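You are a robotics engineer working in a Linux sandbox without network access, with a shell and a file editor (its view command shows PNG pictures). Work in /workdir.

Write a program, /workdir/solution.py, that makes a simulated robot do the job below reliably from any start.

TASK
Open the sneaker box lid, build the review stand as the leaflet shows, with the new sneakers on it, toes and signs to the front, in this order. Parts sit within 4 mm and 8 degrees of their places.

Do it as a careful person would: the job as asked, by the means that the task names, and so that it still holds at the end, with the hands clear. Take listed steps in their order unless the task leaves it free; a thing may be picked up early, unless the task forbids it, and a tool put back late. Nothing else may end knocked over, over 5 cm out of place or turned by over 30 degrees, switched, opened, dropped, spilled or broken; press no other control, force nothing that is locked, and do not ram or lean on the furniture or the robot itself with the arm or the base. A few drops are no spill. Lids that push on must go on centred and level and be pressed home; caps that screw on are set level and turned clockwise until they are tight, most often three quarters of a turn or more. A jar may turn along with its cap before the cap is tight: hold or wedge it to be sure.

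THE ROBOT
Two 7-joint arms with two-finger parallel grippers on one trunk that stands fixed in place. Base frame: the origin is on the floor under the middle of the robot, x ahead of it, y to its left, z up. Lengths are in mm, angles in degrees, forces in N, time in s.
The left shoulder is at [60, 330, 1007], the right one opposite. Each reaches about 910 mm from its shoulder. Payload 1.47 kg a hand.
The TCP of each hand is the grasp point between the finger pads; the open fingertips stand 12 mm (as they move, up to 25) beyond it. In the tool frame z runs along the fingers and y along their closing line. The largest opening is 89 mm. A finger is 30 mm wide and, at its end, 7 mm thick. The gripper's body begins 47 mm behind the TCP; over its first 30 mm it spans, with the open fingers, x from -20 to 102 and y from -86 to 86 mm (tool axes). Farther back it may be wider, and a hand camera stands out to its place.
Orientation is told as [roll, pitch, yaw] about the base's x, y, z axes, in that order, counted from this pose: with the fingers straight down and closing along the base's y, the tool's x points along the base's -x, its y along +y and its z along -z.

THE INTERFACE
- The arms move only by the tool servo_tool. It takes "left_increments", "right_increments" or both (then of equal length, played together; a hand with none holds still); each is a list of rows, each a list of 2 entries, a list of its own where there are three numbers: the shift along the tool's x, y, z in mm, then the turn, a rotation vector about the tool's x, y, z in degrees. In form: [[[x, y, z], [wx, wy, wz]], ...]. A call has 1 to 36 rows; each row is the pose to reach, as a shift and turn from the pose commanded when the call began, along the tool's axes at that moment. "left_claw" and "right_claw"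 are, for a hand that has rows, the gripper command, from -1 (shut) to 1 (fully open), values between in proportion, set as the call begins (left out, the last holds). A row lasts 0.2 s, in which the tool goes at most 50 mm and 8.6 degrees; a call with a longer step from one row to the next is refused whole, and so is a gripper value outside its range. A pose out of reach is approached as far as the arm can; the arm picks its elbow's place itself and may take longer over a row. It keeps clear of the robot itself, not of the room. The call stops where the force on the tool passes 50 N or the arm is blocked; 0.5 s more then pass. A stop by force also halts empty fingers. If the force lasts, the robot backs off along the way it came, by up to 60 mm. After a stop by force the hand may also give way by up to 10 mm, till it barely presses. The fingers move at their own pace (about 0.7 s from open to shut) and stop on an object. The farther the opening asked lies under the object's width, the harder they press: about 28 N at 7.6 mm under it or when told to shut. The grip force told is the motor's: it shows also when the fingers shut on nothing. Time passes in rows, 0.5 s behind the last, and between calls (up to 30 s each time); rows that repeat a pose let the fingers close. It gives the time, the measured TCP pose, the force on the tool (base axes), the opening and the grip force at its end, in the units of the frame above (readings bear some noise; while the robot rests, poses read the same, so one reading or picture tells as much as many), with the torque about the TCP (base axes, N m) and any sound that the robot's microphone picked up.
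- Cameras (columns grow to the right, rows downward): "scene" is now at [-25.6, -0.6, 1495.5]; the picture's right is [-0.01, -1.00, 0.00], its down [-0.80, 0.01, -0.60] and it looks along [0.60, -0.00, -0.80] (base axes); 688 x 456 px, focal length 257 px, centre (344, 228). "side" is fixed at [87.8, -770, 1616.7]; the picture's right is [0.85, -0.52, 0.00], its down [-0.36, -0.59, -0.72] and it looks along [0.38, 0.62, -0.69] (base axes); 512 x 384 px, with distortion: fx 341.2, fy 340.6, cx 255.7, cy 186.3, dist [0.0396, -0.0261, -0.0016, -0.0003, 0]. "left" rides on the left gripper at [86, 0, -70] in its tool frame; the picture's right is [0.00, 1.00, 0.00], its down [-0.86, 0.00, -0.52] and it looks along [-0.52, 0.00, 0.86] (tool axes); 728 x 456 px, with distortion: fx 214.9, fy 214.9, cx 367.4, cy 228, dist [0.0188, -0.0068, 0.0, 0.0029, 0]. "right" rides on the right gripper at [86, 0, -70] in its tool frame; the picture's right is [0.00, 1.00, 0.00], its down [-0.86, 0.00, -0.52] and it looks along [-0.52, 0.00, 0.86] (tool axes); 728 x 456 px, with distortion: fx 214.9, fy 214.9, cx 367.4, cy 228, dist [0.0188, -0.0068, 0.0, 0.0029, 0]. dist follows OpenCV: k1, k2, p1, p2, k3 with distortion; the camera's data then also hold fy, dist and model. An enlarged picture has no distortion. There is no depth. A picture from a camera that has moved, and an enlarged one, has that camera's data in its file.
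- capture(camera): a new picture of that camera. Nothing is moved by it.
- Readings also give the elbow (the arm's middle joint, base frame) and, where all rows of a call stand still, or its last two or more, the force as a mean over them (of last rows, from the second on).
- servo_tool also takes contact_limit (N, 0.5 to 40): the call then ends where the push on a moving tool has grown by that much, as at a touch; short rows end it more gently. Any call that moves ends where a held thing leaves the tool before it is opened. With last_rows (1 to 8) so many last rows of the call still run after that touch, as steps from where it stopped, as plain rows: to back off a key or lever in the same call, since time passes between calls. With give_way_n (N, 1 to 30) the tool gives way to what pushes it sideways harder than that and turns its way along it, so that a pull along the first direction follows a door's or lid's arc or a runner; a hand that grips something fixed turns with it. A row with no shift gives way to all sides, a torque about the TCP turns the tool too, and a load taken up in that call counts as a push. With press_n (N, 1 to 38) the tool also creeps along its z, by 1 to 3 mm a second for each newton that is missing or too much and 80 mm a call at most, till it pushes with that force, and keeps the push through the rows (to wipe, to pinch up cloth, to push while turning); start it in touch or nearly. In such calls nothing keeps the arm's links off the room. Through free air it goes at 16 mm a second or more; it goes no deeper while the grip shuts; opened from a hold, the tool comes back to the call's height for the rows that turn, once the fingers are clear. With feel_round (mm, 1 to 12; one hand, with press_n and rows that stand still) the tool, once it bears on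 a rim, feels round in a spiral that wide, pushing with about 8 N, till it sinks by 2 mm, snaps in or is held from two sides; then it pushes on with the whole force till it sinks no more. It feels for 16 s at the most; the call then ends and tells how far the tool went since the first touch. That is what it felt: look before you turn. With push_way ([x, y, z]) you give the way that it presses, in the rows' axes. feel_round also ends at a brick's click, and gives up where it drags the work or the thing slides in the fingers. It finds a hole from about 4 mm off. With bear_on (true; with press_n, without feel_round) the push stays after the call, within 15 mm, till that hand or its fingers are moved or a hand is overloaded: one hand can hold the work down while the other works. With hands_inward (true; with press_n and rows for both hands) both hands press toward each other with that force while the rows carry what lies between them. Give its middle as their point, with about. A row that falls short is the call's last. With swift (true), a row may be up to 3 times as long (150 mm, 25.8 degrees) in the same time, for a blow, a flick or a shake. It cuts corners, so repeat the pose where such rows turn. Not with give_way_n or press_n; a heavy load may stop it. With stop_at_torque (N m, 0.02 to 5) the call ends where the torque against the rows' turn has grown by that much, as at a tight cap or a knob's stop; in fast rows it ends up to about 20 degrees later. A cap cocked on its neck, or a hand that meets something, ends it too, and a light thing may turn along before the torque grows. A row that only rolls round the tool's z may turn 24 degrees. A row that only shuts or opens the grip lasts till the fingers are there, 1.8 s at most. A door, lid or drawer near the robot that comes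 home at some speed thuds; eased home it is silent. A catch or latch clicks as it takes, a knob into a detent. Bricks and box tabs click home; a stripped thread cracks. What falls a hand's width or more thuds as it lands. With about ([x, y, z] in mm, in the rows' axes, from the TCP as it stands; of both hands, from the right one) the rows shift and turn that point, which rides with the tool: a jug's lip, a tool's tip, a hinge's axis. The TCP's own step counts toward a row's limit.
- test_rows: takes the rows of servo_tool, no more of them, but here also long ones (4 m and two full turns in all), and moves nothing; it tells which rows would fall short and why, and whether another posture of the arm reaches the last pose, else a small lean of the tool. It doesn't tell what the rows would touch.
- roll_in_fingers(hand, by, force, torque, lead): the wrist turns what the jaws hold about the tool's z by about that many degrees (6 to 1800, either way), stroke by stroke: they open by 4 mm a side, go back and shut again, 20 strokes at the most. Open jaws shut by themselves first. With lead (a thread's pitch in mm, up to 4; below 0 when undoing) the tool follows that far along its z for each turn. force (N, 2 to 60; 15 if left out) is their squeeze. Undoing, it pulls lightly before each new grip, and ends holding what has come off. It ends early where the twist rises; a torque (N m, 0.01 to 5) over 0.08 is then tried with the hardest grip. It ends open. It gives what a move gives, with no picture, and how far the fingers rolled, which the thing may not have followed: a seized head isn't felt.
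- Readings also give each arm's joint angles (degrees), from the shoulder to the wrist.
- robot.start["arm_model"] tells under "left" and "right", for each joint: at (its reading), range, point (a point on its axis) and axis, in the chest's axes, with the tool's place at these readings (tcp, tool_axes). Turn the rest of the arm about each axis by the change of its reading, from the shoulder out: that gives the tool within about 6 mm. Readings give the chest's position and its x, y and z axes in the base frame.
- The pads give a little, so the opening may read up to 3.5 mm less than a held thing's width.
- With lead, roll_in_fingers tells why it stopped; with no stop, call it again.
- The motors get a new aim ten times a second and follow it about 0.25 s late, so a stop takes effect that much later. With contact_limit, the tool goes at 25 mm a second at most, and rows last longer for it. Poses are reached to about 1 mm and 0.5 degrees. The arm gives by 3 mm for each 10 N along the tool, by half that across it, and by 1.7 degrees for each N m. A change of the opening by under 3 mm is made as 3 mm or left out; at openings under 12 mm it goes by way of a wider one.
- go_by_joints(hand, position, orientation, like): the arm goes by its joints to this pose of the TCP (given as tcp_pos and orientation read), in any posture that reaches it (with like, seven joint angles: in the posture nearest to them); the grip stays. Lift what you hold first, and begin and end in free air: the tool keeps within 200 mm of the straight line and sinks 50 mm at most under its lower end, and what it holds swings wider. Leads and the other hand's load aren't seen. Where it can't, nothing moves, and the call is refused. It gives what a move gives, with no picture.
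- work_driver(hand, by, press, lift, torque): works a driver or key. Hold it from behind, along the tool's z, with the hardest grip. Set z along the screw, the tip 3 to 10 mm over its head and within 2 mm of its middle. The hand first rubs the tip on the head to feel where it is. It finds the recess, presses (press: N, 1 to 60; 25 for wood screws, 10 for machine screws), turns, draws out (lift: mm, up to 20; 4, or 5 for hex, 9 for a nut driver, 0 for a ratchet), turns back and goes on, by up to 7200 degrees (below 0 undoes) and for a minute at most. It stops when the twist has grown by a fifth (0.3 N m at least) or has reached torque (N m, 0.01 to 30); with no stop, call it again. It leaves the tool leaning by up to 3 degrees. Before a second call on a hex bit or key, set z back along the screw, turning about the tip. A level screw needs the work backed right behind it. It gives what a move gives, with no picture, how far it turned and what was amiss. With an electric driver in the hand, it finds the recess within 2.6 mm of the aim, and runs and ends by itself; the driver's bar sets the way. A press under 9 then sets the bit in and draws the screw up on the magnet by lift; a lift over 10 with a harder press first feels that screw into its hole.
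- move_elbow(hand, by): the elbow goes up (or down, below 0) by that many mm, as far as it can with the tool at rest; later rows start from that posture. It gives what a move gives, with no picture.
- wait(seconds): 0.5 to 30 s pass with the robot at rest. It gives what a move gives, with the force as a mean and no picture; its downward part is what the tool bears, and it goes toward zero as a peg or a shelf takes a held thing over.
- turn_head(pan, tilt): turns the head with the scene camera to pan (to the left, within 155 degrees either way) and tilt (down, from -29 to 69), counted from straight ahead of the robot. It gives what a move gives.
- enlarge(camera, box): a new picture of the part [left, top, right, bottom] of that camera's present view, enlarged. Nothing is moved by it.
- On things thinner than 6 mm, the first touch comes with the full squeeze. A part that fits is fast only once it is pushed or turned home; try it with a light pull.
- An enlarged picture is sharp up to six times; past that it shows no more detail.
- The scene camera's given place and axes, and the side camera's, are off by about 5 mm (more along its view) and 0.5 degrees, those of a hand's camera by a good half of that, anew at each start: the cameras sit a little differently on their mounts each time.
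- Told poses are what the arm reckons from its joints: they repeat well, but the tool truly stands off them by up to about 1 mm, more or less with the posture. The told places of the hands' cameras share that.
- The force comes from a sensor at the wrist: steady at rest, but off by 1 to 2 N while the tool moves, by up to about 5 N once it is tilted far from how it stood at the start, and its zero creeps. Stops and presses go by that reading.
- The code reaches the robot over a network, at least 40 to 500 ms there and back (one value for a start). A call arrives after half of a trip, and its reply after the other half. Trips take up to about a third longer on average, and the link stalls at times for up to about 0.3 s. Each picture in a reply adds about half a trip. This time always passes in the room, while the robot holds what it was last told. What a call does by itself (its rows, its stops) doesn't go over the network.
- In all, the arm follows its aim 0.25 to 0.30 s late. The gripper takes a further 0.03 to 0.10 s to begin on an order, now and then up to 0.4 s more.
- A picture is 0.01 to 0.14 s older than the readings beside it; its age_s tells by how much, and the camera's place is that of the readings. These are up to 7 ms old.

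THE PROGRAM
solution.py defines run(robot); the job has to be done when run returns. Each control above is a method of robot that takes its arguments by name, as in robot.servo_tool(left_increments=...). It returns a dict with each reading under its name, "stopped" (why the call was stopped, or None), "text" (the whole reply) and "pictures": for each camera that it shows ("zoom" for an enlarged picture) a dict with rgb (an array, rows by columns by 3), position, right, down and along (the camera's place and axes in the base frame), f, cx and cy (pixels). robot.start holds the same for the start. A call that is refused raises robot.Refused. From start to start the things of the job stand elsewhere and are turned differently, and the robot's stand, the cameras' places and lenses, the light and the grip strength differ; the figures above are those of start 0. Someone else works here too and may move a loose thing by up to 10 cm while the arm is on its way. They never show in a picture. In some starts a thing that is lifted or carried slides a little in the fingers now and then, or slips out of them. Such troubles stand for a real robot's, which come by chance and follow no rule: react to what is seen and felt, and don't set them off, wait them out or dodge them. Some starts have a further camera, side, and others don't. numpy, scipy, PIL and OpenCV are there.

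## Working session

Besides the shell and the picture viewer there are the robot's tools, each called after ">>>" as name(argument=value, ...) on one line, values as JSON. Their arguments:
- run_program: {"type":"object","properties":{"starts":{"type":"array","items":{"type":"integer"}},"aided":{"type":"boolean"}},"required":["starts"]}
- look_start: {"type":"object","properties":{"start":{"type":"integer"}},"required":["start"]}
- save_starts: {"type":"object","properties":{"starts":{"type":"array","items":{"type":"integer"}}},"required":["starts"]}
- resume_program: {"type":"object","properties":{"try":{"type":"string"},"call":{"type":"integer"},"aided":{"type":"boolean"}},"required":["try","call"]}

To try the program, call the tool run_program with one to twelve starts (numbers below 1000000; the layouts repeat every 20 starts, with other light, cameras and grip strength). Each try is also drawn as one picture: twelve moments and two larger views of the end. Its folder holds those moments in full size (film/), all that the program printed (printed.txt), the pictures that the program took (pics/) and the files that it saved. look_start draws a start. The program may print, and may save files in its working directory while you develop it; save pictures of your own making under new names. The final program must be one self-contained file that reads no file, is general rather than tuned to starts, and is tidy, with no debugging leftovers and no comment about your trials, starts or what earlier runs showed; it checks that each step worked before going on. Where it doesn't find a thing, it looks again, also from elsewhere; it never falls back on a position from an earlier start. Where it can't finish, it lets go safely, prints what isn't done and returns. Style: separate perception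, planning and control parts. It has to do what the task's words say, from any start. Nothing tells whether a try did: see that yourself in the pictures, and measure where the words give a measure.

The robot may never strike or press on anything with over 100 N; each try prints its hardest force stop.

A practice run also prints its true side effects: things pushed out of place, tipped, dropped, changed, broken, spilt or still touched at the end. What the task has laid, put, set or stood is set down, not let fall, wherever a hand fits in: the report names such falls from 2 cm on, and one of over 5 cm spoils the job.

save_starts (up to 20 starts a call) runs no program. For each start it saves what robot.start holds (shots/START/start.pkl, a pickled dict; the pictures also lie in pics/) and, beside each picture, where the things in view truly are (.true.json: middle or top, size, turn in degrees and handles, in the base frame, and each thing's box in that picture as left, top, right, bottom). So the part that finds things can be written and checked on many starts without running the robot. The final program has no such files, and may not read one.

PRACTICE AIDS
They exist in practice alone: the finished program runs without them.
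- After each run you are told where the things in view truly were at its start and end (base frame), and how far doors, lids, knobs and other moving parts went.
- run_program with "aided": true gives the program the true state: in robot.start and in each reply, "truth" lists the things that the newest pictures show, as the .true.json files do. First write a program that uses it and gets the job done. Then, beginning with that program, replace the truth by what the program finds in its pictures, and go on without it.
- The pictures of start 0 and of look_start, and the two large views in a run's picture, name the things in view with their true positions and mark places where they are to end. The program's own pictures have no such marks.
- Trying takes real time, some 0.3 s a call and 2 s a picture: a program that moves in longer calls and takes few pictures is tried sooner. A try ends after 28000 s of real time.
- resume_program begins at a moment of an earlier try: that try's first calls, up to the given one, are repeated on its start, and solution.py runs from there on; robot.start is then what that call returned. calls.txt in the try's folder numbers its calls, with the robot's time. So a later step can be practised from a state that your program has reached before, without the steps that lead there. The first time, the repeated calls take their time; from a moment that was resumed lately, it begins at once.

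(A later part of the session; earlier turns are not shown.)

```bash
cd /workdir && wc -l src/*.py exp/spy.py
```

```text
   253 src/a_geometry.py
   279 src/b_models.py
   201 src/c_vision.py
   301 src/d_search.py
    32 src/e_eyes.py
   402 src/f_planning.py
   175 src/g_control.py
   469 src/h_job.py
   119 exp/spy.py
  2231 total
```

```bash
cd /workdir && cat src/a_geometry.py src/b_models.py
```

```text
"""Open a sneaker box, build the review stand of the leaflet and put the sneakers on it.

Parts of this file: geometry, models of the things, perception, planning, control, the job.
Lengths are in mm and angles in degrees; a pose is a 4 x 4 matrix in the robot's base frame.
"""
import collections
import contextlib
import functools
import itertools

import cv2
import numpy as np
from scipy.sparse.csgraph import dijkstra
from scipy.spatial import ConvexHull
from scipy.spatial.transform import Rotation

# ======================================================================================
# Geometry
# ======================================================================================

EX, EY, EZ = np.eye(3)


def turn(vector):
    """Rotation matrix of a rotation vector."""
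    return cv2.Rodrigues(np.radians(np.asarray(vector, float)))[0]


def turn_vector(matrix):
    return Rotation.from_matrix(matrix[:3, :3]).as_rotvec(degrees=True)


def rx(angle):
    return turn([angle, 0, 0])


def ry(angle):
    return turn([0, angle, 0])


def rz(angle):
    return turn([0, 0, angle])


def pose(position=(0, 0, 0), rotation=None):
    result = np.eye(4)
    result[:3, 3] = position
    if rotation is not None:
        result[:3, :3] = rotation
    return result


def inverse(frame):
    return np.linalg.inv(frame)


def apply(frame, points):
    return np.asarray(points, float) @ frame[:3, :3].T + frame[:3, 3]


def shifted(frame, shift):
    return pose(frame[:3, 3] + shift, frame[:3, :3])


def raised(frame, height):
    return shifted(frame, height * EZ)


def turned(frame, rotation, about):
    """The pose after a rotation, given in base axes, about a point."""
    return pose(about + rotation @ (frame[:3, 3] - about), rotation @ frame[:3, :3])


def apart(first, second):
    """Distance and angle between two poses."""
    cosine = (np.sum(first[:3, :3] * second[:3, :3]) - 1) / 2
    return np.linalg.norm(first[:3, 3] - second[:3, 3]), np.degrees(np.arccos(np.clip(cosine, -1, 1)))


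def between(first, second, share):
    twist = turn_vector(first[:3, :3].T @ second[:3, :3])
    return pose(first[:3, 3] + share * (second[:3, 3] - first[:3, 3]), first[:3, :3] @ turn(share * twist))


def evenly(corners, step, angle=8.0):
    """Poses after the first corner, through the others, at most a step and an angle apart."""
    path = []
    for start, end in zip(corners, corners[1:]):
        distance, twist = apart(start, end)
        if distance > 0.01 or twist > 0.01:
            count = int(np.ceil(max(distance / step, twist / angle)))
            path += [between(start, end, k / count) for k in range(1, count + 1)]
    return path or [corners[-1]]


def swept(points, frames):
    return np.vstack([apply(frame, points) for frame in frames])


def wrap(angle):
    return (angle + 180) % 360 - 180


def heading(frame):
    return np.degrees(np.arctan2(frame[1, 0], frame[0, 0]))


def laid(frame, level):
    """The level pose, slid and turned about the upright to where the frame is."""
    return pose((*frame[:2, 3], level[2, 3]), rz(heading(frame @ inverse(level))) @ level[:3, :3])


def lean(frame):
    return np.degrees(np.arccos(np.clip(frame[2, 2], -1, 1)))


def unit(vectors):
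    vectors = np.asarray(vectors, float)
    return vectors / np.maximum(np.linalg.norm(vectors, axis=-1, keepdims=True), 1e-9)


def grid(*axes):
    return np.stack(np.meshgrid(*axes, indexing="ij"), -1).reshape(-1, len(axes)).astype(float)


def along(corners, step):
    """Points and directions at even steps along a line of straight pieces."""
    corners = np.asarray(corners, float)
    points, ways = [], []
    for start, end in zip(corners, corners[1:]):
        count = max(1, round(np.linalg.norm(end - start) / step))
        points.append(start + np.outer((np.arange(count) + 0.5) / count, end - start))
        ways.append(np.tile(unit(end - start), (count, 1)))
    return np.vstack(points), np.vstack(ways)


class Solid:
    """A convex body, given by its corners."""

    def __init__(self, corners):
        self.corners = np.asarray(corners, float)
        planes = ConvexHull(self.corners).equations
        planes = planes[np.unique(planes.round(4) + 0.0, axis=0, return_index=True)[1]]
        self.normals, self.offsets = planes[:, :3], planes[:, 3]

    def distance(self, points):
        """Below zero inside; outside never more than the true distance."""
        return (points @ self.normals.T + self.offsets).max(-1)

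    def blocks(self, eye, points, margin):
        """Which points the body, grown by the margin, hides from the eye."""
        start = self.normals @ eye + self.offsets - margin
        slope = (points - eye) @ self.normals.T
        slope[np.abs(slope) < 1e-9] = 1e-9
        crossing = -start / slope
        enters = np.where(slope < 0, crossing, 0).max(1)
        leaves = np.where(slope > 0, crossing, 1).min(1)
        return np.maximum(enters, 0) < np.minimum(leaves, 1)

    def edges(self):
        on_face = np.abs(self.corners @ self.normals.T + self.offsets) < 1e-3
        pairs = itertools.combinations(range(len(self.corners)), 2)
        return [self.corners[[i, j]] for i, j in pairs if (on_face[i] & on_face[j]).sum() >= 2]

    def surface(self, step):
        """Points on the corners, edges and faces, about a step apart."""
        lattice = grid(*(np.arange(low, high + step, step) for low, high in
                         zip(self.corners.min(0), self.corners.max(0))))
        depths = lattice @ self.normals.T + self.offsets
        lattice -= depths.max(1, keepdims=True) * self.normals[depths.argmax(1)]
        on_faces = lattice[(np.abs(depths.max(1)) <= step / 2) & (self.distance(lattice) < 0.01)]
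        return np.vstack([self.corners, on_faces] + [along(ends, step)[0] for ends in self.edges()])


def block(xs, ys, zs):
    return Solid(grid(xs, ys, zs))


def stack(*layers):
    """A solid through centred rectangles, each given as half x, half y and height."""
    return Solid(np.vstack([grid((-x, x), (-y, y), (z,)) for x, y, z in layers]))


def rectangle(x, y, half_x, half_y, z):
    return [(x + i * half_x, y + j * half_y, z) for i, j in ((1, 1), (-1, 1), (-1, -1), (1, -1), (1, 1))]


def rounded(half_x, half_y, radius, z):
    line = [(i * (half_x - radius) + radius * np.cos(a), j * (half_y - radius) + radius * np.sin(a), z)
            for k, (i, j) in enumerate(((1, 1), (-1, 1), (-1, -1), (1, -1)))
            for a in np.radians(90 * k + np.array([0, 30, 60, 90]))]
    return line + line[:1]


def mirrored(half):
    """A line, or a set of corners, continued on the other side of y = 0."""
    return [(x, -y, z) for x, y, z in half[::-1]] + list(half[half[0][1] == 0:])


class Shape:
    """Solids, and the lines that a picture shows of them, as points with directions.

    Lines still count as seen when they lie as deep in the solids as sunk tells. A line with a bulge
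    is one side of a round tube: it shows that far beside its points.
    """

    def __init__(self, solids, step=3.0, lines=None, sunk=0.25, bulges=None):
        self.solids, self.sunk = solids, sunk
        self.corners = np.vstack([solid.corners for solid in solids])
        self.low, self.high = self.corners.min(0), self.corners.max(0)
        self.middle = (self.low + self.high) / 2
        self.radius = np.linalg.norm(self.corners - self.middle, axis=1).max()
        samples = self.own_edges(step) if lines is None else [along(line, step) for line in lines]
        self.points, self.ways = (np.vstack([np.zeros((0, 3))] + [sample[k] for sample in samples]) for k in (0, 1))
        self.bulges = np.repeat(bulges, [len(points) for points, _ in samples]) if bulges else 0 * self.points[:, 0]

    def own_edges(self, step):
        """The solids' edges, without seams that lie inside the shape or flat on it."""
        ring = np.radians(np.arange(7.5, 360, 15))
        samples = []
        for ends in (ends for solid in self.solids for ends in solid.edges()):
            if np.linalg.norm(ends[1] - ends[0]) < 4:
                continue
            points, ways = along(ends, step)
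            across = np.linalg.svd(ways[:1])[2][1:]
            probes = points[:, None] + 0.3 * np.c_[np.cos(ring), np.sin(ring)] @ across
            inside = (self.distance(probes) < 0).sum(1)
            keep = (np.abs(inside - 12) > 1) & (inside < 22)
            samples.append((points[keep], ways[keep]))
        return samples

    def distance(self, points):
        return np.min([solid.distance(points) for solid in self.solids], axis=0)

    def blocks(self, eye, points, margin):
        return np.any([solid.blocks(eye, points, margin) for solid in self.solids], axis=0)

    def lines_from(self, eye, most=10000):
        """The points and directions of the lines as they show to the eye."""
        points, ways, bulges = (values[::len(values) // most + 1] for values in (self.points, self.ways, self.bulges))
        points = points + bulges[:, None] * unit(np.cross(ways, points - eye))
        seen = ~self.blocks(eye, points, -self.sunk) | (bulges != 0)
        return points[seen], ways[seen]


def joined(members):
    """One shape out of several, each given with its pose."""
    whole = Shape([Solid(apply(frame, solid.corners)) for shape, frame in members for solid in shape.solids],
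                  lines=[], sunk=max(shape.sunk for shape, _ in members))
    whole.points = np.vstack([apply(frame, shape.points) for shape, frame in members])
    whole.ways = np.vstack([shape.ways @ frame[:3, :3].T for shape, frame in members])
    whole.bulges = np.concatenate([shape.bulges for shape, _ in members])
    return whole


# ======================================================================================
# Models: the hand, the fixtures and the parts
# ======================================================================================

FULL_GAP = 88.8
CAMERA, SIGHT = np.array([86.0, 0, -70]), ry(-19) @ EZ  # in the tool's frame; the sight passes the fingers


def fingertip(gap):
    """How far beyond the TCP the fingertips stand at this opening."""
    return np.sqrt(55 ** 2 - (gap / 2 - 9) ** 2) - 30.04


@functools.cache
def hand_shape(gap):
    """The gripper with its camera and wrist, in the tool's frame; the fingers come first."""
    inner, tip = gap / 2, fingertip(gap)
    swing = np.radians(40.15) - np.arcsin((inner - 9) / 55)
    knuckle = (35 + 51 * np.cos(swing) - 20 * np.sin(swing), -91 + 51 * np.sin(swing) + 20 * np.cos(swing))
    finger = [(inner, tip), (inner + 7, tip), (inner + 13, tip - 9), (inner + 15, tip - 47), (inner, tip - 42)]
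    links = [(inner + 2, tip - 45), (inner + 15, tip - 42), (inner + 32, tip - 58), knuckle, (40, -98), (10, -78)]
    solids = [Solid([(x, side * y, z) for y, z in outline for x in (-half, half)])
              for outline, half in ((finger, 15.5), (links, 9)) for side in (1, -1)]
    bracket = np.vstack([grid((30, 44), (-7, 7), (-128, -116)), grid((80, 95), (-7, 7), (-95, -85))])
    solids += [stack((21, 35, -45), (22, 49, -55), (36, 50, -134), (40, 40, -160)),
               block((-54, -30), (-16, 16), (-117, -77)), block((73, 108), (-13, 13), (-97, -60)),
               Solid(bracket), Solid(rounded(45, 45, 44, -150) + rounded(45, 45, 44, -290))]
    return Shape(solids, lines=[])


@functools.cache
def hand_points(gap):
    solids = hand_shape(gap).solids
    return np.vstack([solid.surface(step) for solid, step in zip(solids, [7, 7] + [12] * 6 + [18])])


class Grip:
    """A way to hold a part: a point between the pads, the closing line, the width there, how far
    behind the fingertips the point may lie, and how much this grip is disliked. A grip that
    reaches into a hollow has one way in, given as a turn about the closing line."""

    def __init__(self, point, axis, width, depths, dislike=0.0, way_in=None):
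        self.point, self.axis = np.array(point, float), np.array(axis, float)
        self.width, self.depths, self.dislike, self.way_in = width, depths, dislike, way_in


class Kind:
    """A sort of thing. Twins are poses that are the same to the job; likes have the same outline
    but show the ink, a patch of print, elsewhere."""

    def __init__(self, name, shape, colours=(), twins=(), grips=(), likes=(), ink=None):
        self.name, self.shape, self.colours, self.grips, self.ink = name, shape, colours, grips, ink
        self.twins, self.likes = [np.eye(4), *twins], [np.eye(4), *likes]

    def skin(self):
        step = max(8, self.shape.radius / 12)
        points = np.vstack([self.shape.corners] + [solid.surface(step) for solid in self.shape.solids])
        return points[np.unique(np.round(2 * points / step), axis=0, return_index=True)[1]]

    def steady(self):
        """The ways that it lies safely on a level top, as poses over the origin."""
        filling = grid(*(np.linspace(low, high, 42)[1::2] for low, high in zip(self.shape.low, self.shape.high)))
        centre = filling[self.shape.distance(filling) < 0].mean(0)
        hull, ups = Solid(self.shape.corners), []
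        for normal in hull.normals[np.argsort(hull.normals[:, 2])]:
            sideways = np.linalg.svd(normal[None])[2][1:]
            pulls = normal + 0.12 * np.vstack([sideways, -sideways])
            falls = -(hull.normals @ centre + hull.offsets) / np.maximum(pulls @ hull.normals.T, 1e-9)
            known = any((twin[:3, :3] @ up) @ normal < -0.99 for twin in self.twins for up in ups)
            if np.all(hull.normals[falls.argmin(1)] @ normal > 0.999) and not known:
                ups.append(-normal)
        return [self.lying(up) for up in ups]

    def rests(self):
        """The poses in which it may be found, upright first."""
        return [np.eye(4)] + [rest for rest in self.steady if lean(rest) > 1]

    def leanings(self):
        """Poses in which it has one side up on something."""
        ups = []
        for rest, axis, angle in itertools.product(self.steady, (EX, EY), (18, -18)):
            up = (turn(angle * axis) @ rest[:3, :3])[2]
            if not any((twin[:3, :3] @ known) @ up > 0.99 for twin in self.twins for known in ups):
                ups.append(up)
        return [self.lying(up) for up in ups]

    def lying(self, up):
        if up[2] > 0.999:
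            return np.eye(4)
        rotation = Rotation.align_vectors([EZ], [up])[0].as_matrix()
        return pose((*-(rotation @ self.shape.middle)[:2], -(self.shape.corners @ up).min()), rotation)


class Thing:
    """A thing in its pose, with the things that move along with it."""

    def __init__(self, kind, frame):
        self.kind, self.frame, self.riders = kind, frame, []

    def move(self, frame):
        change = frame @ inverse(self.frame)
        self.frame = frame
        for rider in self.riders:
            rider.frame = change @ rider.frame

    @property
    def middle(self):
        return apply(self.frame, self.kind.shape.middle)

    @property
    def corners(self):
        return apply(self.frame, self.kind.shape.corners)


def distances(points, things, enough):
    """How far each point is from the nearest thing, up to what is enough."""
    result, low, high = np.full(len(points), float(enough)), points.min(0) - enough, points.max(0) + enough
    for thing in things:
        shape, corners = thing.kind.shape, thing.corners
        if np.all(corners.min(0) < high) and np.all(corners.max(0) > low):
            local = apply(inverse(thing.frame), points)
            near = ((local > shape.low - enough) & (local < shape.high + enough)).all(1)
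            if near.any():
                result[near] = np.minimum(result[near], shape.distance(local[near]))
    return result


def clearance(points, things, enough=25.0):
    return distances(points, things, enough).min()


def bar(name, length, colour, heights):
    ends = stack((6.5, 6.5, 0), (8, 8, 1.5), (8, 8, length - 1.5), (6.5, 6.5, length))
    quarters = [pose(rotation=rz(angle)) for angle in (0, 90, 180, 270)]
    twins = quarters[1:] + [quarter @ pose((0, 0, length), rx(180)) for quarter in quarters]
    grips = [Grip((0, 0, z), axis, 16, (7, 13, 20), dislike) for axis in (EX, EY)
             for height, dislike in heights for z in {height, length - height}]
    return Kind(name, Shape([ends], 2.5 if length < 100 else 4), [colour], twins, grips)


def lips(front, back, outer):
    """The two raised sides of a rest."""
    return [Solid([(x, side * y, z) for xs, ys, z in (((front, back), (outer - 4, outer), 25),
                                                       ((front + 3, back - 3), (outer - 1.6, outer), 33))
                   for x in xs for y in ys]) for side in (1, -1)]


SOCKET = block((-14, 14), (-14, 14), (0, 18))
HALF_TURN = pose(rotation=rz(180))

SHORT_POST = bar("short post", 50, "metal", [(45, 2), (41, 0), (36, 0)])
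LONG_POST = bar("long post", 90, "metal", [(76, 0), (62, 0)])
MAST = bar("mast", 190, "black", [(170, 3), (150, 0), (120, 0)])
PLATE = Kind("score plate", Shape([block((-2.4, 2.4), (-34.8, 34.8), (0, 44))], 2.5),
             ["white"], likes=[HALF_TURN, pose((0, 0, 44), rx(180)), pose((0, 0, 44), ry(180))],
             ink=grid([-2.6], range(-18, 19), range(25, 37, 2)),
             grips=[Grip((0, y, 38), EX, 5, (8, 12), abs(y)) for y in (0, -7, 7)] + [Grip((0, 0, 36), EY, 70, (6, 11), 15)])
TOE_REST = Kind("toe rest", Shape([SOCKET, block((-21, 21), (-52, 52), (18, 25))] + lips(-21, 21, 52)),
                ["white"], [HALF_TURN], [Grip((0, 0, 21.5), EX, 42, (7, 12))])
HEEL_REST = Kind("heel rest", Shape([SOCKET, block((-24, 23.5), (-40, 40), (18, 25)),
                                     block((23, 28), (-36, 36), (18, 25)), block((27, 30.5), (-36, 36), (21.6, 39))]
                                    + lips(-24, 23.5, 40)),
                 ["red"],
                 grips=[Grip((0, 0, 25), EY, 80, (8, 14)), Grip((3.25, 0, 23), EX, 54.5, (8, 13), 5)])
SIGN = Kind("title sign", Shape([block((-14, 14), (-14, 14), (0, 17)), block((-4, 4), (-60, 60), (17, 67))]),
            ["yellow"], likes=[HALF_TURN], ink=grid([-4.1], range(-48, 49, 2), range(40, 57, 2)),
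            grips=[Grip((0, 0, 52), EX, 8, (10, 18))])

# A right sneaker, toe toward -x. The seams, the collar and the bulk are given for one side.
SOLE = [(124.2, 0, 5), (120.4, -14, 8), (111.5, -25.5, 7), (96.5, -31.3, 5), (22, -31.2, 1), (-10, -34.8, 2),
        (-42, -42.7, 4), (-65, -43.8, 5), (-93.5, -36.3, 12), (-113, -25.7, 14.5), (-121.7, -15, 15.5), (-125, -2, 18),
        (-120, 9.5, 17), (-109.7, 22, 15.5), (-90, 34.3, 10.7), (-67.5, 42.3, 8), (-42.7, 44.3, 6.5), (-9.6, 42, 7),
        (28, 36.3, 3), (65, 32.5, 6), (97, 31.5, 6), (112, 24.5, 7), (120.4, 14, 8), (124.2, 0, 5)]
MUDGUARD = [(73, -30, 42), (38, -27.5, 45.5), (9, -30.2, 42), (-31, -38.4, 32.7), (-57.5, -40, 26.7), (-82.6, -35.3, 26.2),
            (-101.2, -27.4, 36.7), (-112, -16, 43.7), (-114, -3.3, 44.8), (-109.6, 10.4, 41.8), (-98.3, 23.2, 34.6),
            (-81.7, 33.3, 26.4), (-57, 39.4, 27), (-31, 40, 33), (9.5, 35.5, 41.4), (42.5, 31.2, 44.5), (73, 29, 42)]
SEAMS = [[(-54.7, 0, 63.2), (-54.8, 13, 61.9), (-54.9, 22.2, 56.7), (-7, 22.2, 60.8), (36, 22.5, 66.9)],
         [(-5.6, 23.2, 61), (-20.7, 29.7, 52.6), (-33.2, 23.4, 57.9), (-33.1, 33.1, 47.9), (-20.5, 37, 43.3),
          (0, 30.4, 54.1), (20.3, 34.2, 45.8), (42, 28.8, 56.7), (62.4, 29.6, 48.3), (80.5, 26.8, 57)],
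         [(7, 24.5, 61), (20.6, 30, 55.1), (37.7, 24.9, 64.1)], [(115.3, 0, 62.7), (113.9, 6.6, 61.9), (110, 7.1, 71.8)],
         [(120.9, 0, 24.3), (116.8, 13, 25), (108.4, 23, 23.6), (95.2, 27.6, 23.3), (65.2, 29.9, 23.8), (73.6, 28.4, 41),
          (84.7, 24, 62.8)]]
COLLAR = [(109, 0, 80.6), (106.2, 8.8, 78.6), (99, 15.9, 74.4), (88.6, 20.9, 70.1), (75.5, 23.4, 67), (60.8, 23.2, 67.4),
          (48.4, 20.3, 70.9)]
BULK = [(-60, 40, 0), (-10, 33, 0), (25, 30, 0), (110, 20, 0), (-123, 7, 31), (-102, 13, 51), (-78, 15, 58), (-10, 8, 72),
        (24, 8, 79), (50, 24, 72), (74, 28, 68), (100, 20, 76), (113, 7, 83)]
TONGUE = [(26, 19, 66), (42, 19, 66), (33, 17, 87), (42, 15, 90)]


def sneaker(name, foot):
    """A sneaker is held by the wall of its collar; foot is 1 for the right one and -1 for the left."""
    lines = ([np.multiply(line, (1, foot, 1)) for line in (SOLE, MUDGUARD)]
             + [np.multiply(line, (1, side, 1)) for line in SEAMS for side in (1, -1)])
    hull = np.vstack(lines + [mirrored(BULK)])
    solids = [Solid(hull[(hull[:, 0] > low) & (hull[:, 0] < high)]) for low, high in ((-126, -7), (-21, 39), (20, 126))]
    shape = Shape(solids + [Solid(mirrored(TONGUE))], 4, lines + 2 * [mirrored(COLLAR)], 2.5, [0] * len(lines) + [4.5, -4.5])
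    grips = [Grip((x, side * (34.9 - 0.15 * x), z), rz(-5.5 * side) @ rx(5.5 * side) @ EY, 8, (14,), way_in=-tilt)
             for x, z, tilt in ((66, 52, 0), (74, 56, 15), (82, 60, 30), (84, 64, 40)) for side in (1, -1)]
    return Kind(name, shape, ["purple", "yellow"], grips=grips)


SHOES = (sneaker("right sneaker", 1), sneaker("left sneaker", -1))

BOARD_TOP, BASE_TOP, HOLE_DEPTH, SOCKET_DEPTH = 716, 24, 18, 15
HOLES = {"short": [(98, 62), (-34, 62)], "long": [(98, -62), (-34, -62)], "mast": [(108, 0)]}
SLOT = (-108, 0)


def base_lines():
    """The outline, and both rims of each opening's chamfer."""
    openings = [(*SLOT, 2.7, 35.2)] + [(*hole, 8.2, 8.2) for holes in HOLES.values() for hole in holes]
    return [rounded(130, 120, 12, BASE_TOP)] + [rectangle(x, y, half_x + wider, half_y + wider, BASE_TOP - 1.5 + wider)
                                                for x, y, half_x, half_y in openings for wider in (0, 1.5)]


BASE = Kind("base", Shape([Solid(rounded(130, 120, 12, 0) + rounded(130, 120, 12, BASE_TOP))], 4, base_lines(), 2),
            ["walnut"])
MAT = Kind("work board", Shape([block((-150, 150), (-450, 450), (-6, 0))], 8, [rectangle(0, 0, 150, 450, 0)]))
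RACK_HOLES, HOLDER = [(118, y) for y in range(-390, -189, 50)], (52, -385)
RACK = Kind("rack", Shape([block((100, 136), (-415, -165), (0, 18)), block((40, 64), (-427, -343), (0, 12))], 4,
                          [rectangle(118, -290, 18, 125, 18), rectangle(*HOLDER, 12, 42, 12)]
                          + [rectangle(*hole, 9.4, 9.4, 18) for hole in RACK_HOLES]))
BOARD = Kind("work board", joined([(MAT.shape, np.eye(4)), (RACK.shape, np.eye(4))]), ["grey", "beech"])
TABLE = Kind("table", Shape([block((-185, 700), (-640, 650), (-46, -6))], lines=[]))
CLUTTER = Kind("what stands behind", Shape([block((355, 700), (-640, 650), (-6, 200))], lines=[]))
LEAFLET = Kind("leaflet", Shape([Solid(mirrored([(-98, 211, 0), (-98, 211, 3), (52, 211, 262), (98, 211, 0)]))], 8,
                                [mirrored([(-98, 0, 3), (-98, 211, 3), (52, 211, 262), (52, 0, 262)])]), ["white"])
BOX = Kind("box", Shape([block((-141.5, 141.5), (-110.5, 110.5), (84, 120)), block((-138, 138), (-105.5, 110.5), (0, 85))], 6),
           ["purple"])
OPEN_BOX = Kind("open box", Shape([block((-138, 138), (-105.5, 110.5), (0, 3))]
                                  + [block((-138, 138), (y, y + 2.5), (0, 119)) for y in (-105.5, 108)]
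                                  + [block((x, x + 2.5), (-105.5, 110.5), (0, 119)) for x in (-138, 135.5)], 5,
                                  [rectangle(0, 2.5, 138 - thinner, 108 - thinner, 119) for thinner in (0, 2.5)]))
HINGE, LID_OPEN, LID_GAP = np.array([0, 110.5, 120]), 165, 75
LID = Kind("lid", Shape([block((-141.5, 141.5), (-221, 0), (-3, 0)), block((-141.5, 141.5), (-221, -218), (-36, 0))]
                        + [block((x, x + 3), (-221, 0), (-36, 0)) for x in (-141.5, 138.5)], 6,
                        [[(141.5, -10, -36), (141.5, -221, -36), (-141.5, -221, -36), (-141.5, -10, -36)]]))

HOMES = {MAST: RACK_HOLES, LONG_POST: RACK_HOLES, SHORT_POST: RACK_HOLES, PLATE: [HOLDER]}
GROUND = (MAT, RACK, TABLE, CLUTTER)
FLOORS = (TABLE, MAT, BASE, OPEN_BOX)
PARTS = {SIGN: 1, HEEL_REST: 2, TOE_REST: 2, PLATE: 1, MAST: 1, LONG_POST: 2, SHORT_POST: 2}


class Step:
    """A picture of the leaflet: a part, its seat on the base, how deep it goes in, and the steps that it sits on.

    The play tells how far the seated part can shift along and turn about the seat's axes.
    """

    def __init__(self, name, kind, spot, height, depth, play, under=()):
        self.name, self.kind, self.seat = name, kind, pose((*spot, height))
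        self.depth, self.play, self.under = depth, play, under


def leaflet_steps():
    floor = BASE_TOP - HOLE_DEPTH

    def in_hole(name, kind, spot):
        return Step(name, kind, spot, floor, HOLE_DEPTH, (0.4, 0.4, 0.1, 1, 1, 1))

    def on_top(name, kind, post):
        height = floor + post.kind.shape.high[2] - SOCKET_DEPTH
        return Step(name, kind, post.seat[:2, 3], height, SOCKET_DEPTH, (1.5, 1.5, 0.1, 1.5, 1.5, 2), [post])

    posts = [in_hole(f"{end} {kind.name}", kind, hole) for kind, holes in ((SHORT_POST, "short"), (LONG_POST, "long"))
             for end, hole in zip(("rear", "front"), HOLES[holes])]
    heels = [on_top(f"{foot} heel rest", HEEL_REST, post) for foot, post in zip(("right", "left"), posts[0::2])]
    toes = [on_top(f"{foot} toe rest", TOE_REST, post) for foot, post in zip(("right", "left"), posts[1::2])]
    shoes = [Step(kind.name, kind, (-1.2, heel.seat[1, 3]), heel.seat[2, 3] + 25, 14, (8, 8, 0.2, 0.5, 0.5, 5), [heel, toe])
             for kind, heel, toe in zip(SHOES, heels, toes)]
    mast = in_hole("mast", MAST, HOLES["mast"][0])
    return [in_hole("score plate", PLATE, SLOT), *posts, *heels, *toes, *shoes, mast, on_top("title sign", SIGN, mast)]
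```

```bash
cd /workdir && cat src/c_vision.py src/e_eyes.py
```

```text
# ======================================================================================
# Perception: pictures, and the fit of a shape to their edges
# ======================================================================================

COLOURS = {  # least and most of log(red / green), log(blue / green) and log(green)
    "metal": ((-0.05, -0.30, 3.0), (0.24, 0.05, 6.0)),
    "black": ((-0.05, -0.22, 3.0), (0.20, 0.05, 4.5)),
    "grey": ((-0.05, -0.24, 4.5), (0.19, 0.05, 5.3)),
    "white": ((-0.05, -0.24, 4.8), (0.20, 0.05, 6.0)),
    "red": ((0.42, -0.40, 3.0), (2.00, 0.10, 5.3)),
    "yellow": ((-0.05, -2.00, 4.3), (0.50, -0.42, 6.0)),
    "purple": ((0.05, 0.08, 3.0), (0.70, 0.90, 5.4)),
    "beech": ((0.17, -0.62, 4.6), (0.42, -0.30, 5.5)),
    "walnut": ((0.17, -0.38, 4.1), (0.45, -0.10, 5.0)),
}


def likeness(level, colours):
    """How well each pixel matches one of the colours, from 0 to 1."""
    values = np.stack([level[..., 0] - level[..., 1], level[..., 2] - level[..., 1], level[..., 1]], -1)
    matches = [np.exp(-np.sum(((values - np.clip(values, *COLOURS[name])) / [0.06, 0.06, 0.2]) ** 2, -1))
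               for name in colours]
    return np.max(matches, axis=0).astype(np.float32) if colours else np.ones(level.shape[:-1], np.float32)


class View:
    """An undistorted picture with the place of its camera."""

    def __init__(self, picture, camera, mounts):
        self.camera, self.mounts = camera, mounts
        self.rgb = picture["rgb"]
        self.focal, self.centre = picture["f"], np.array([picture["cx"], picture["cy"]])
        self.size = np.array(self.rgb.shape[1::-1])
        axes = Rotation.from_matrix(np.c_[picture["right"], picture["down"], picture["along"]]).as_matrix()
        self.told = pose(picture["position"], axes)
        self.level = cv2.GaussianBlur(np.log(self.rgb.astype(np.float32) + 20), (0, 0), 0.9)
        self.own = []

    @property
    def frame(self):
        return self.told @ self.mounts.get(self.camera, np.eye(4))

    @property
    def eye(self):
        return self.frame[:3, 3]

    def project(self, points):
        frame = self.frame
        local = (points - frame[:3, 3]) @ frame[:3, :3]
        return self.centre + self.focal * local[..., :2] / np.maximum(local[..., 2:], 1.0)

    def in_front(self, corners):
        """Points that span the part of a convex body that lies in front of the camera."""
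        depths = (corners - self.eye) @ self.frame[:3, 2] - 20
        ahead, behind = (index.ravel() for index in np.meshgrid(np.flatnonzero(depths > 0), np.flatnonzero(depths <= 0)))
        shares = depths[ahead] / (depths[ahead] - depths[behind])
        return np.vstack([corners[depths > 0], corners[ahead] + shares[:, None] * (corners[behind] - corners[ahead])])

    def scale(self, point):
        """Pixels to a millimetre at this point."""
        return self.focal / max((point - self.eye) @ self.frame[:3, 2], 1.0)

    def shows(self, points, screens=(), margin=1.0):
        """Which points lie in the picture and are hidden neither by the screens nor by the robot."""
        pixels = self.project(points)
        shown = np.all((pixels > 3) & (pixels < self.size - 4), axis=-1)
        for shape, frame in itertools.chain(screens, self.own):
            if shown.any():
                back = inverse(frame)
                shown[shown] = ~shape.blocks(apply(back, self.eye), apply(back, points[shown]), margin)
        return shown

    def read(self, image, pixels):
        pixels = np.asarray(pixels, np.float32)
        return cv2.remap(image, pixels[..., 0], pixels[..., 1], cv2.INTER_LINEAR, borderMode=cv2.BORDER_REPLICATE)


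class Trace:
    """The edges that one view shows near the lines of a thing; those beside its colour count most."""

    FAINT = 0.012

    def __init__(self, view, kind, frame, screens, reach):
        self.view, self.colours, self.scale = view, kind.colours, view.scale(apply(frame, kind.shape.middle))
        points, ways = kind.shape.lines_from(apply(inverse(frame), view.eye))
        pixels = view.project(apply(frame, points))
        runs = view.project(apply(frame, points + ways)) - pixels
        keep = view.shows(apply(frame, points), screens) & (np.linalg.norm(runs, axis=1) > 0.25 * self.scale)
        self.points, self.pixels, self.axes = points[keep], pixels[keep], np.abs(ways[keep]).argmax(1)
        self.normals = unit(runs[keep])[:, ::-1] * [1, -1]
        self.offsets = self.strengths = np.zeros((0, 1))
        if keep.any():
            self.find_edges(unit(runs[keep]), int(min(reach * self.scale + 4, 70)))

    def find_edges(self, ways, span):
        steps = np.arange(-span - 2, span + 3)
        lines = self.pixels[:, None] + steps[None, :, None] * self.normals[:, None]
        spread = np.clip(0.6 * self.scale, 1, 2.5)
        rows = [self.view.read(self.view.level, lines + k * spread * ways[:, None]) for k in (-2, -1, 0, 1, 2)]
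        profile = np.mean(rows, axis=0)
        across = np.linalg.norm(profile[:, 2:] - profile[:, :-2], axis=-1) / 2
        lengthwise = np.linalg.norm(rows[3] - rows[1], axis=-1)[:, 2:-2] / (2 * spread)
        before, here, after = across[:, :-2], across[:, 1:-1], across[:, 2:]
        peak = (here > before) & (here >= after) & (here > 1.5 * lengthwise)
        self.offsets = steps[2:-2] + np.clip((before - after) / np.minimum(2 * (before + after - 2 * here), -1e-9), -1, 1)
        tint = likeness(profile, self.colours)
        self.strengths = (peak * here ** 3 / (here ** 3 + self.FAINT ** 3)
                          * np.minimum(0.25 + np.maximum(tint[:, :-4], tint[:, 4:]), 1))

    def pull(self, frame, width, shift=(0, 0)):
        """For each point: how far off the edge lies, in pixels, and how sure that is."""
        now = np.sum((self.view.project(apply(frame, self.points)) + shift - self.pixels) * self.normals, axis=1)
        misses = self.offsets - now[:, None]
        votes = self.strengths * np.exp(-0.5 * (misses / max(width * self.scale, 0.7)) ** 2)
        total = votes.sum(1)
        return (votes * misses).sum(1) / (total + 1e-9), np.minimum(total, 1)

    def support(self, frame, slack):
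        """For the lines of each direction: how well the view bears them out, if it may be off by the slack, and their weight."""
        groups = [self.axes == axis for axis in set(self.axes)]
        weights = np.sqrt(np.sum(groups, axis=1))
        shifts = np.unique(grid(*[np.linspace(-slack, slack, 7)] * 2), axis=0)
        options = [np.log([sure[group].mean() + 0.06 for group in groups]) - 0.015 * shift @ shift
                   for shift in shifts for sure in [self.pull(frame, 0.8, shift * self.scale)[1]]]
        return np.c_[max(options, key=weights.dot), weights]

    def slopes(self, frame, pivot):
        """How the points move along their normals with the shape's pose and with the camera's mount."""
        camera = self.view.frame
        points = apply(frame, self.points)
        local = (points - camera[:3, 3]) @ camera[:3, :3]
        depth = -np.sum(self.normals * local[:, :2], axis=1) / local[:, 2]
        by_local = np.c_[self.normals, depth] * self.view.focal / local[:, 2:]
        by_point = by_local @ camera[:3, :3].T
        return (np.c_[by_point, np.radians(np.cross(points - pivot, by_point))],
                -np.c_[by_local, np.radians(np.cross(local, by_local))])


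class Fit:
    """A pose, and a score from 0 to 1 that is high only if every view bears out the lines of every direction."""

    def __init__(self, frame, traces, slack=0.0):
        self.frame, self.traces, self.count = frame, traces, sum(len(trace.points) for trace in traces)
        values, weights = np.vstack([trace.support(frame, slack) for trace in traces] + [(np.log(0.2), 1.7)]).T
        self.score = np.exp(np.average(values, weights=weights))

    def loosened(self):
        """The same fit, judged with allowance for cameras that don't quite agree."""
        return Fit(self.frame, self.traces, 2.1)


def best_fit(fits):
    return max(fits, key=lambda fit: fit.score)


def plainer_fit(plain, free):
    """The fit with less freedom, unless the other one is clearly better."""
    return free if free.score > plain.score + 0.07 else plain


TIPPED = (30, 30, 8, 15, 15, 30)
FLAT = (30, 30, 1e-3, 1e-3, 1e-3, 30)
NUDGED = (1.5, 1.5, 1e-3, 1e-3, 1e-3, 0.4)
FIXED = (1e-3,) * 6
MOUNT_SPREAD = {"left": (5.0, 0.4), "right": (5.0, 0.4), "scene": (6.0, 0.6)}
TRUST = {"left": 1.0, "right": 1.0, "scene": 0.5}


def fit_kind(views, kind, frame, screens=(), spread=FLAT, reach=5.0, calibrate=(), basis=None):
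    """Moves a thing until its lines lie on the pictures' edges.

    spread tells how far it may shift along and turn about the axes of the basis, or else about its
    middle; the cameras named in calibrate have their mounts fitted along with it.
    """
    axes = np.kron(np.eye(2), np.eye(3) if basis is None else basis[:3, :3])
    names = list(calibrate)
    stiffness = np.concatenate([spread] + [np.repeat(MOUNT_SPREAD[name], 3) for name in names]) ** -2.0
    moved = np.zeros(len(stiffness))
    mounts = views[0].mounts
    for stage in (reach, max(reach / 2.5, 1.0), 0.8):
        traces = [trace for trace in (Trace(view, kind, frame, screens, 2 * stage) for view in views)
                  if len(trace.points)]
        for width in stage * np.array([0.9, 0.9, 0.7, 0.7, 0.55, 0.55, 0.4, 0.4]):
            pivot = apply(frame, kind.shape.middle) if basis is None else basis[:3, 3]
            matrix, vector = np.diag(stiffness), -stiffness * moved
            for trace in traces:
                misses, weights = trace.pull(frame, width)
                by_pose, by_mount = trace.slopes(frame, pivot)
                slopes = np.hstack([by_pose @ axes] + [by_mount * (name == trace.view.camera) for name in names])
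                weights *= TRUST[trace.view.camera] * min(1.0, 40 / len(weights)) / (0.5 * trace.scale + 0.3) ** 2
                matrix += slopes.T @ (slopes * weights[:, None])
                vector += slopes.T @ (weights * misses)
            step = np.linalg.solve(matrix, vector)
            moved += step
            shift, twist = (axes @ step[:6]).reshape(2, 3)
            frame = shifted(turned(frame, turn(twist), pivot), shift)
            for name, change in zip(names, step[6:].reshape(-1, 6)):
                mounts[name] = mounts.get(name, np.eye(4)) @ pose(change[:3], turn(change[3:]))
    return Fit(frame, traces)


class Eyes:
    """Takes enlarged pictures, and knows the cameras' mounts and what the robot hides from them."""

    def __init__(self, link, hands):
        self.link, self.hands, self.mounts = link, hands, {}
        self.plain = {name: View(link.robot.start["pictures"][name], name, {}) for name in ("scene", *hands)}
        self.riding = {side: inverse(hand.frame) @ self.plain[side].told for side, hand in hands.items()}

    def face(self, target):
        offset = target - self.plain["scene"].eye
        pan, tilt = np.degrees([np.arctan2(offset[1], offset[0]), np.arctan2(-offset[2], np.hypot(*offset[:2]))])
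        self.link.call("turn_head", pan=float(pan), tilt=float(min(tilt, 68)))
        self.plain["scene"] = View(self.link.call("capture", camera="scene")["pictures"]["scene"], "scene", {})

    def look(self, camera, target, half):
        """A view of what lies within half a span of the target."""
        plain = self.plain[camera]
        if camera in self.hands:
            plain.told = self.hands[camera].frame @ self.riding[camera]
        reach = plain.size / 2 * np.clip(2 * half * plain.scale(target) / plain.size[1], 1 / 6, 1)
        centre = np.clip(plain.project(target), reach, plain.size - reach)
        reply = self.link.call("enlarge", camera=camera, box=np.r_[centre - reach, centre + reach].round().astype(int).tolist())
        view = View(reply["pictures"]["zoom"], camera, self.mounts)
        for side, hand in self.hands.items():
            gripper = hand_shape(round(hand.gap))
            view.own += ([(Shape(gripper.solids[:5], lines=[]), hand.frame)] if side == camera else
                         [(gripper, hand.frame), (hand.arm.shape(hand.reading("joint angles")), np.eye(4))])
            if hand.load:
                view.own.append((hand.load.kind.shape, hand.frame @ hand.hold))
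        return view
```

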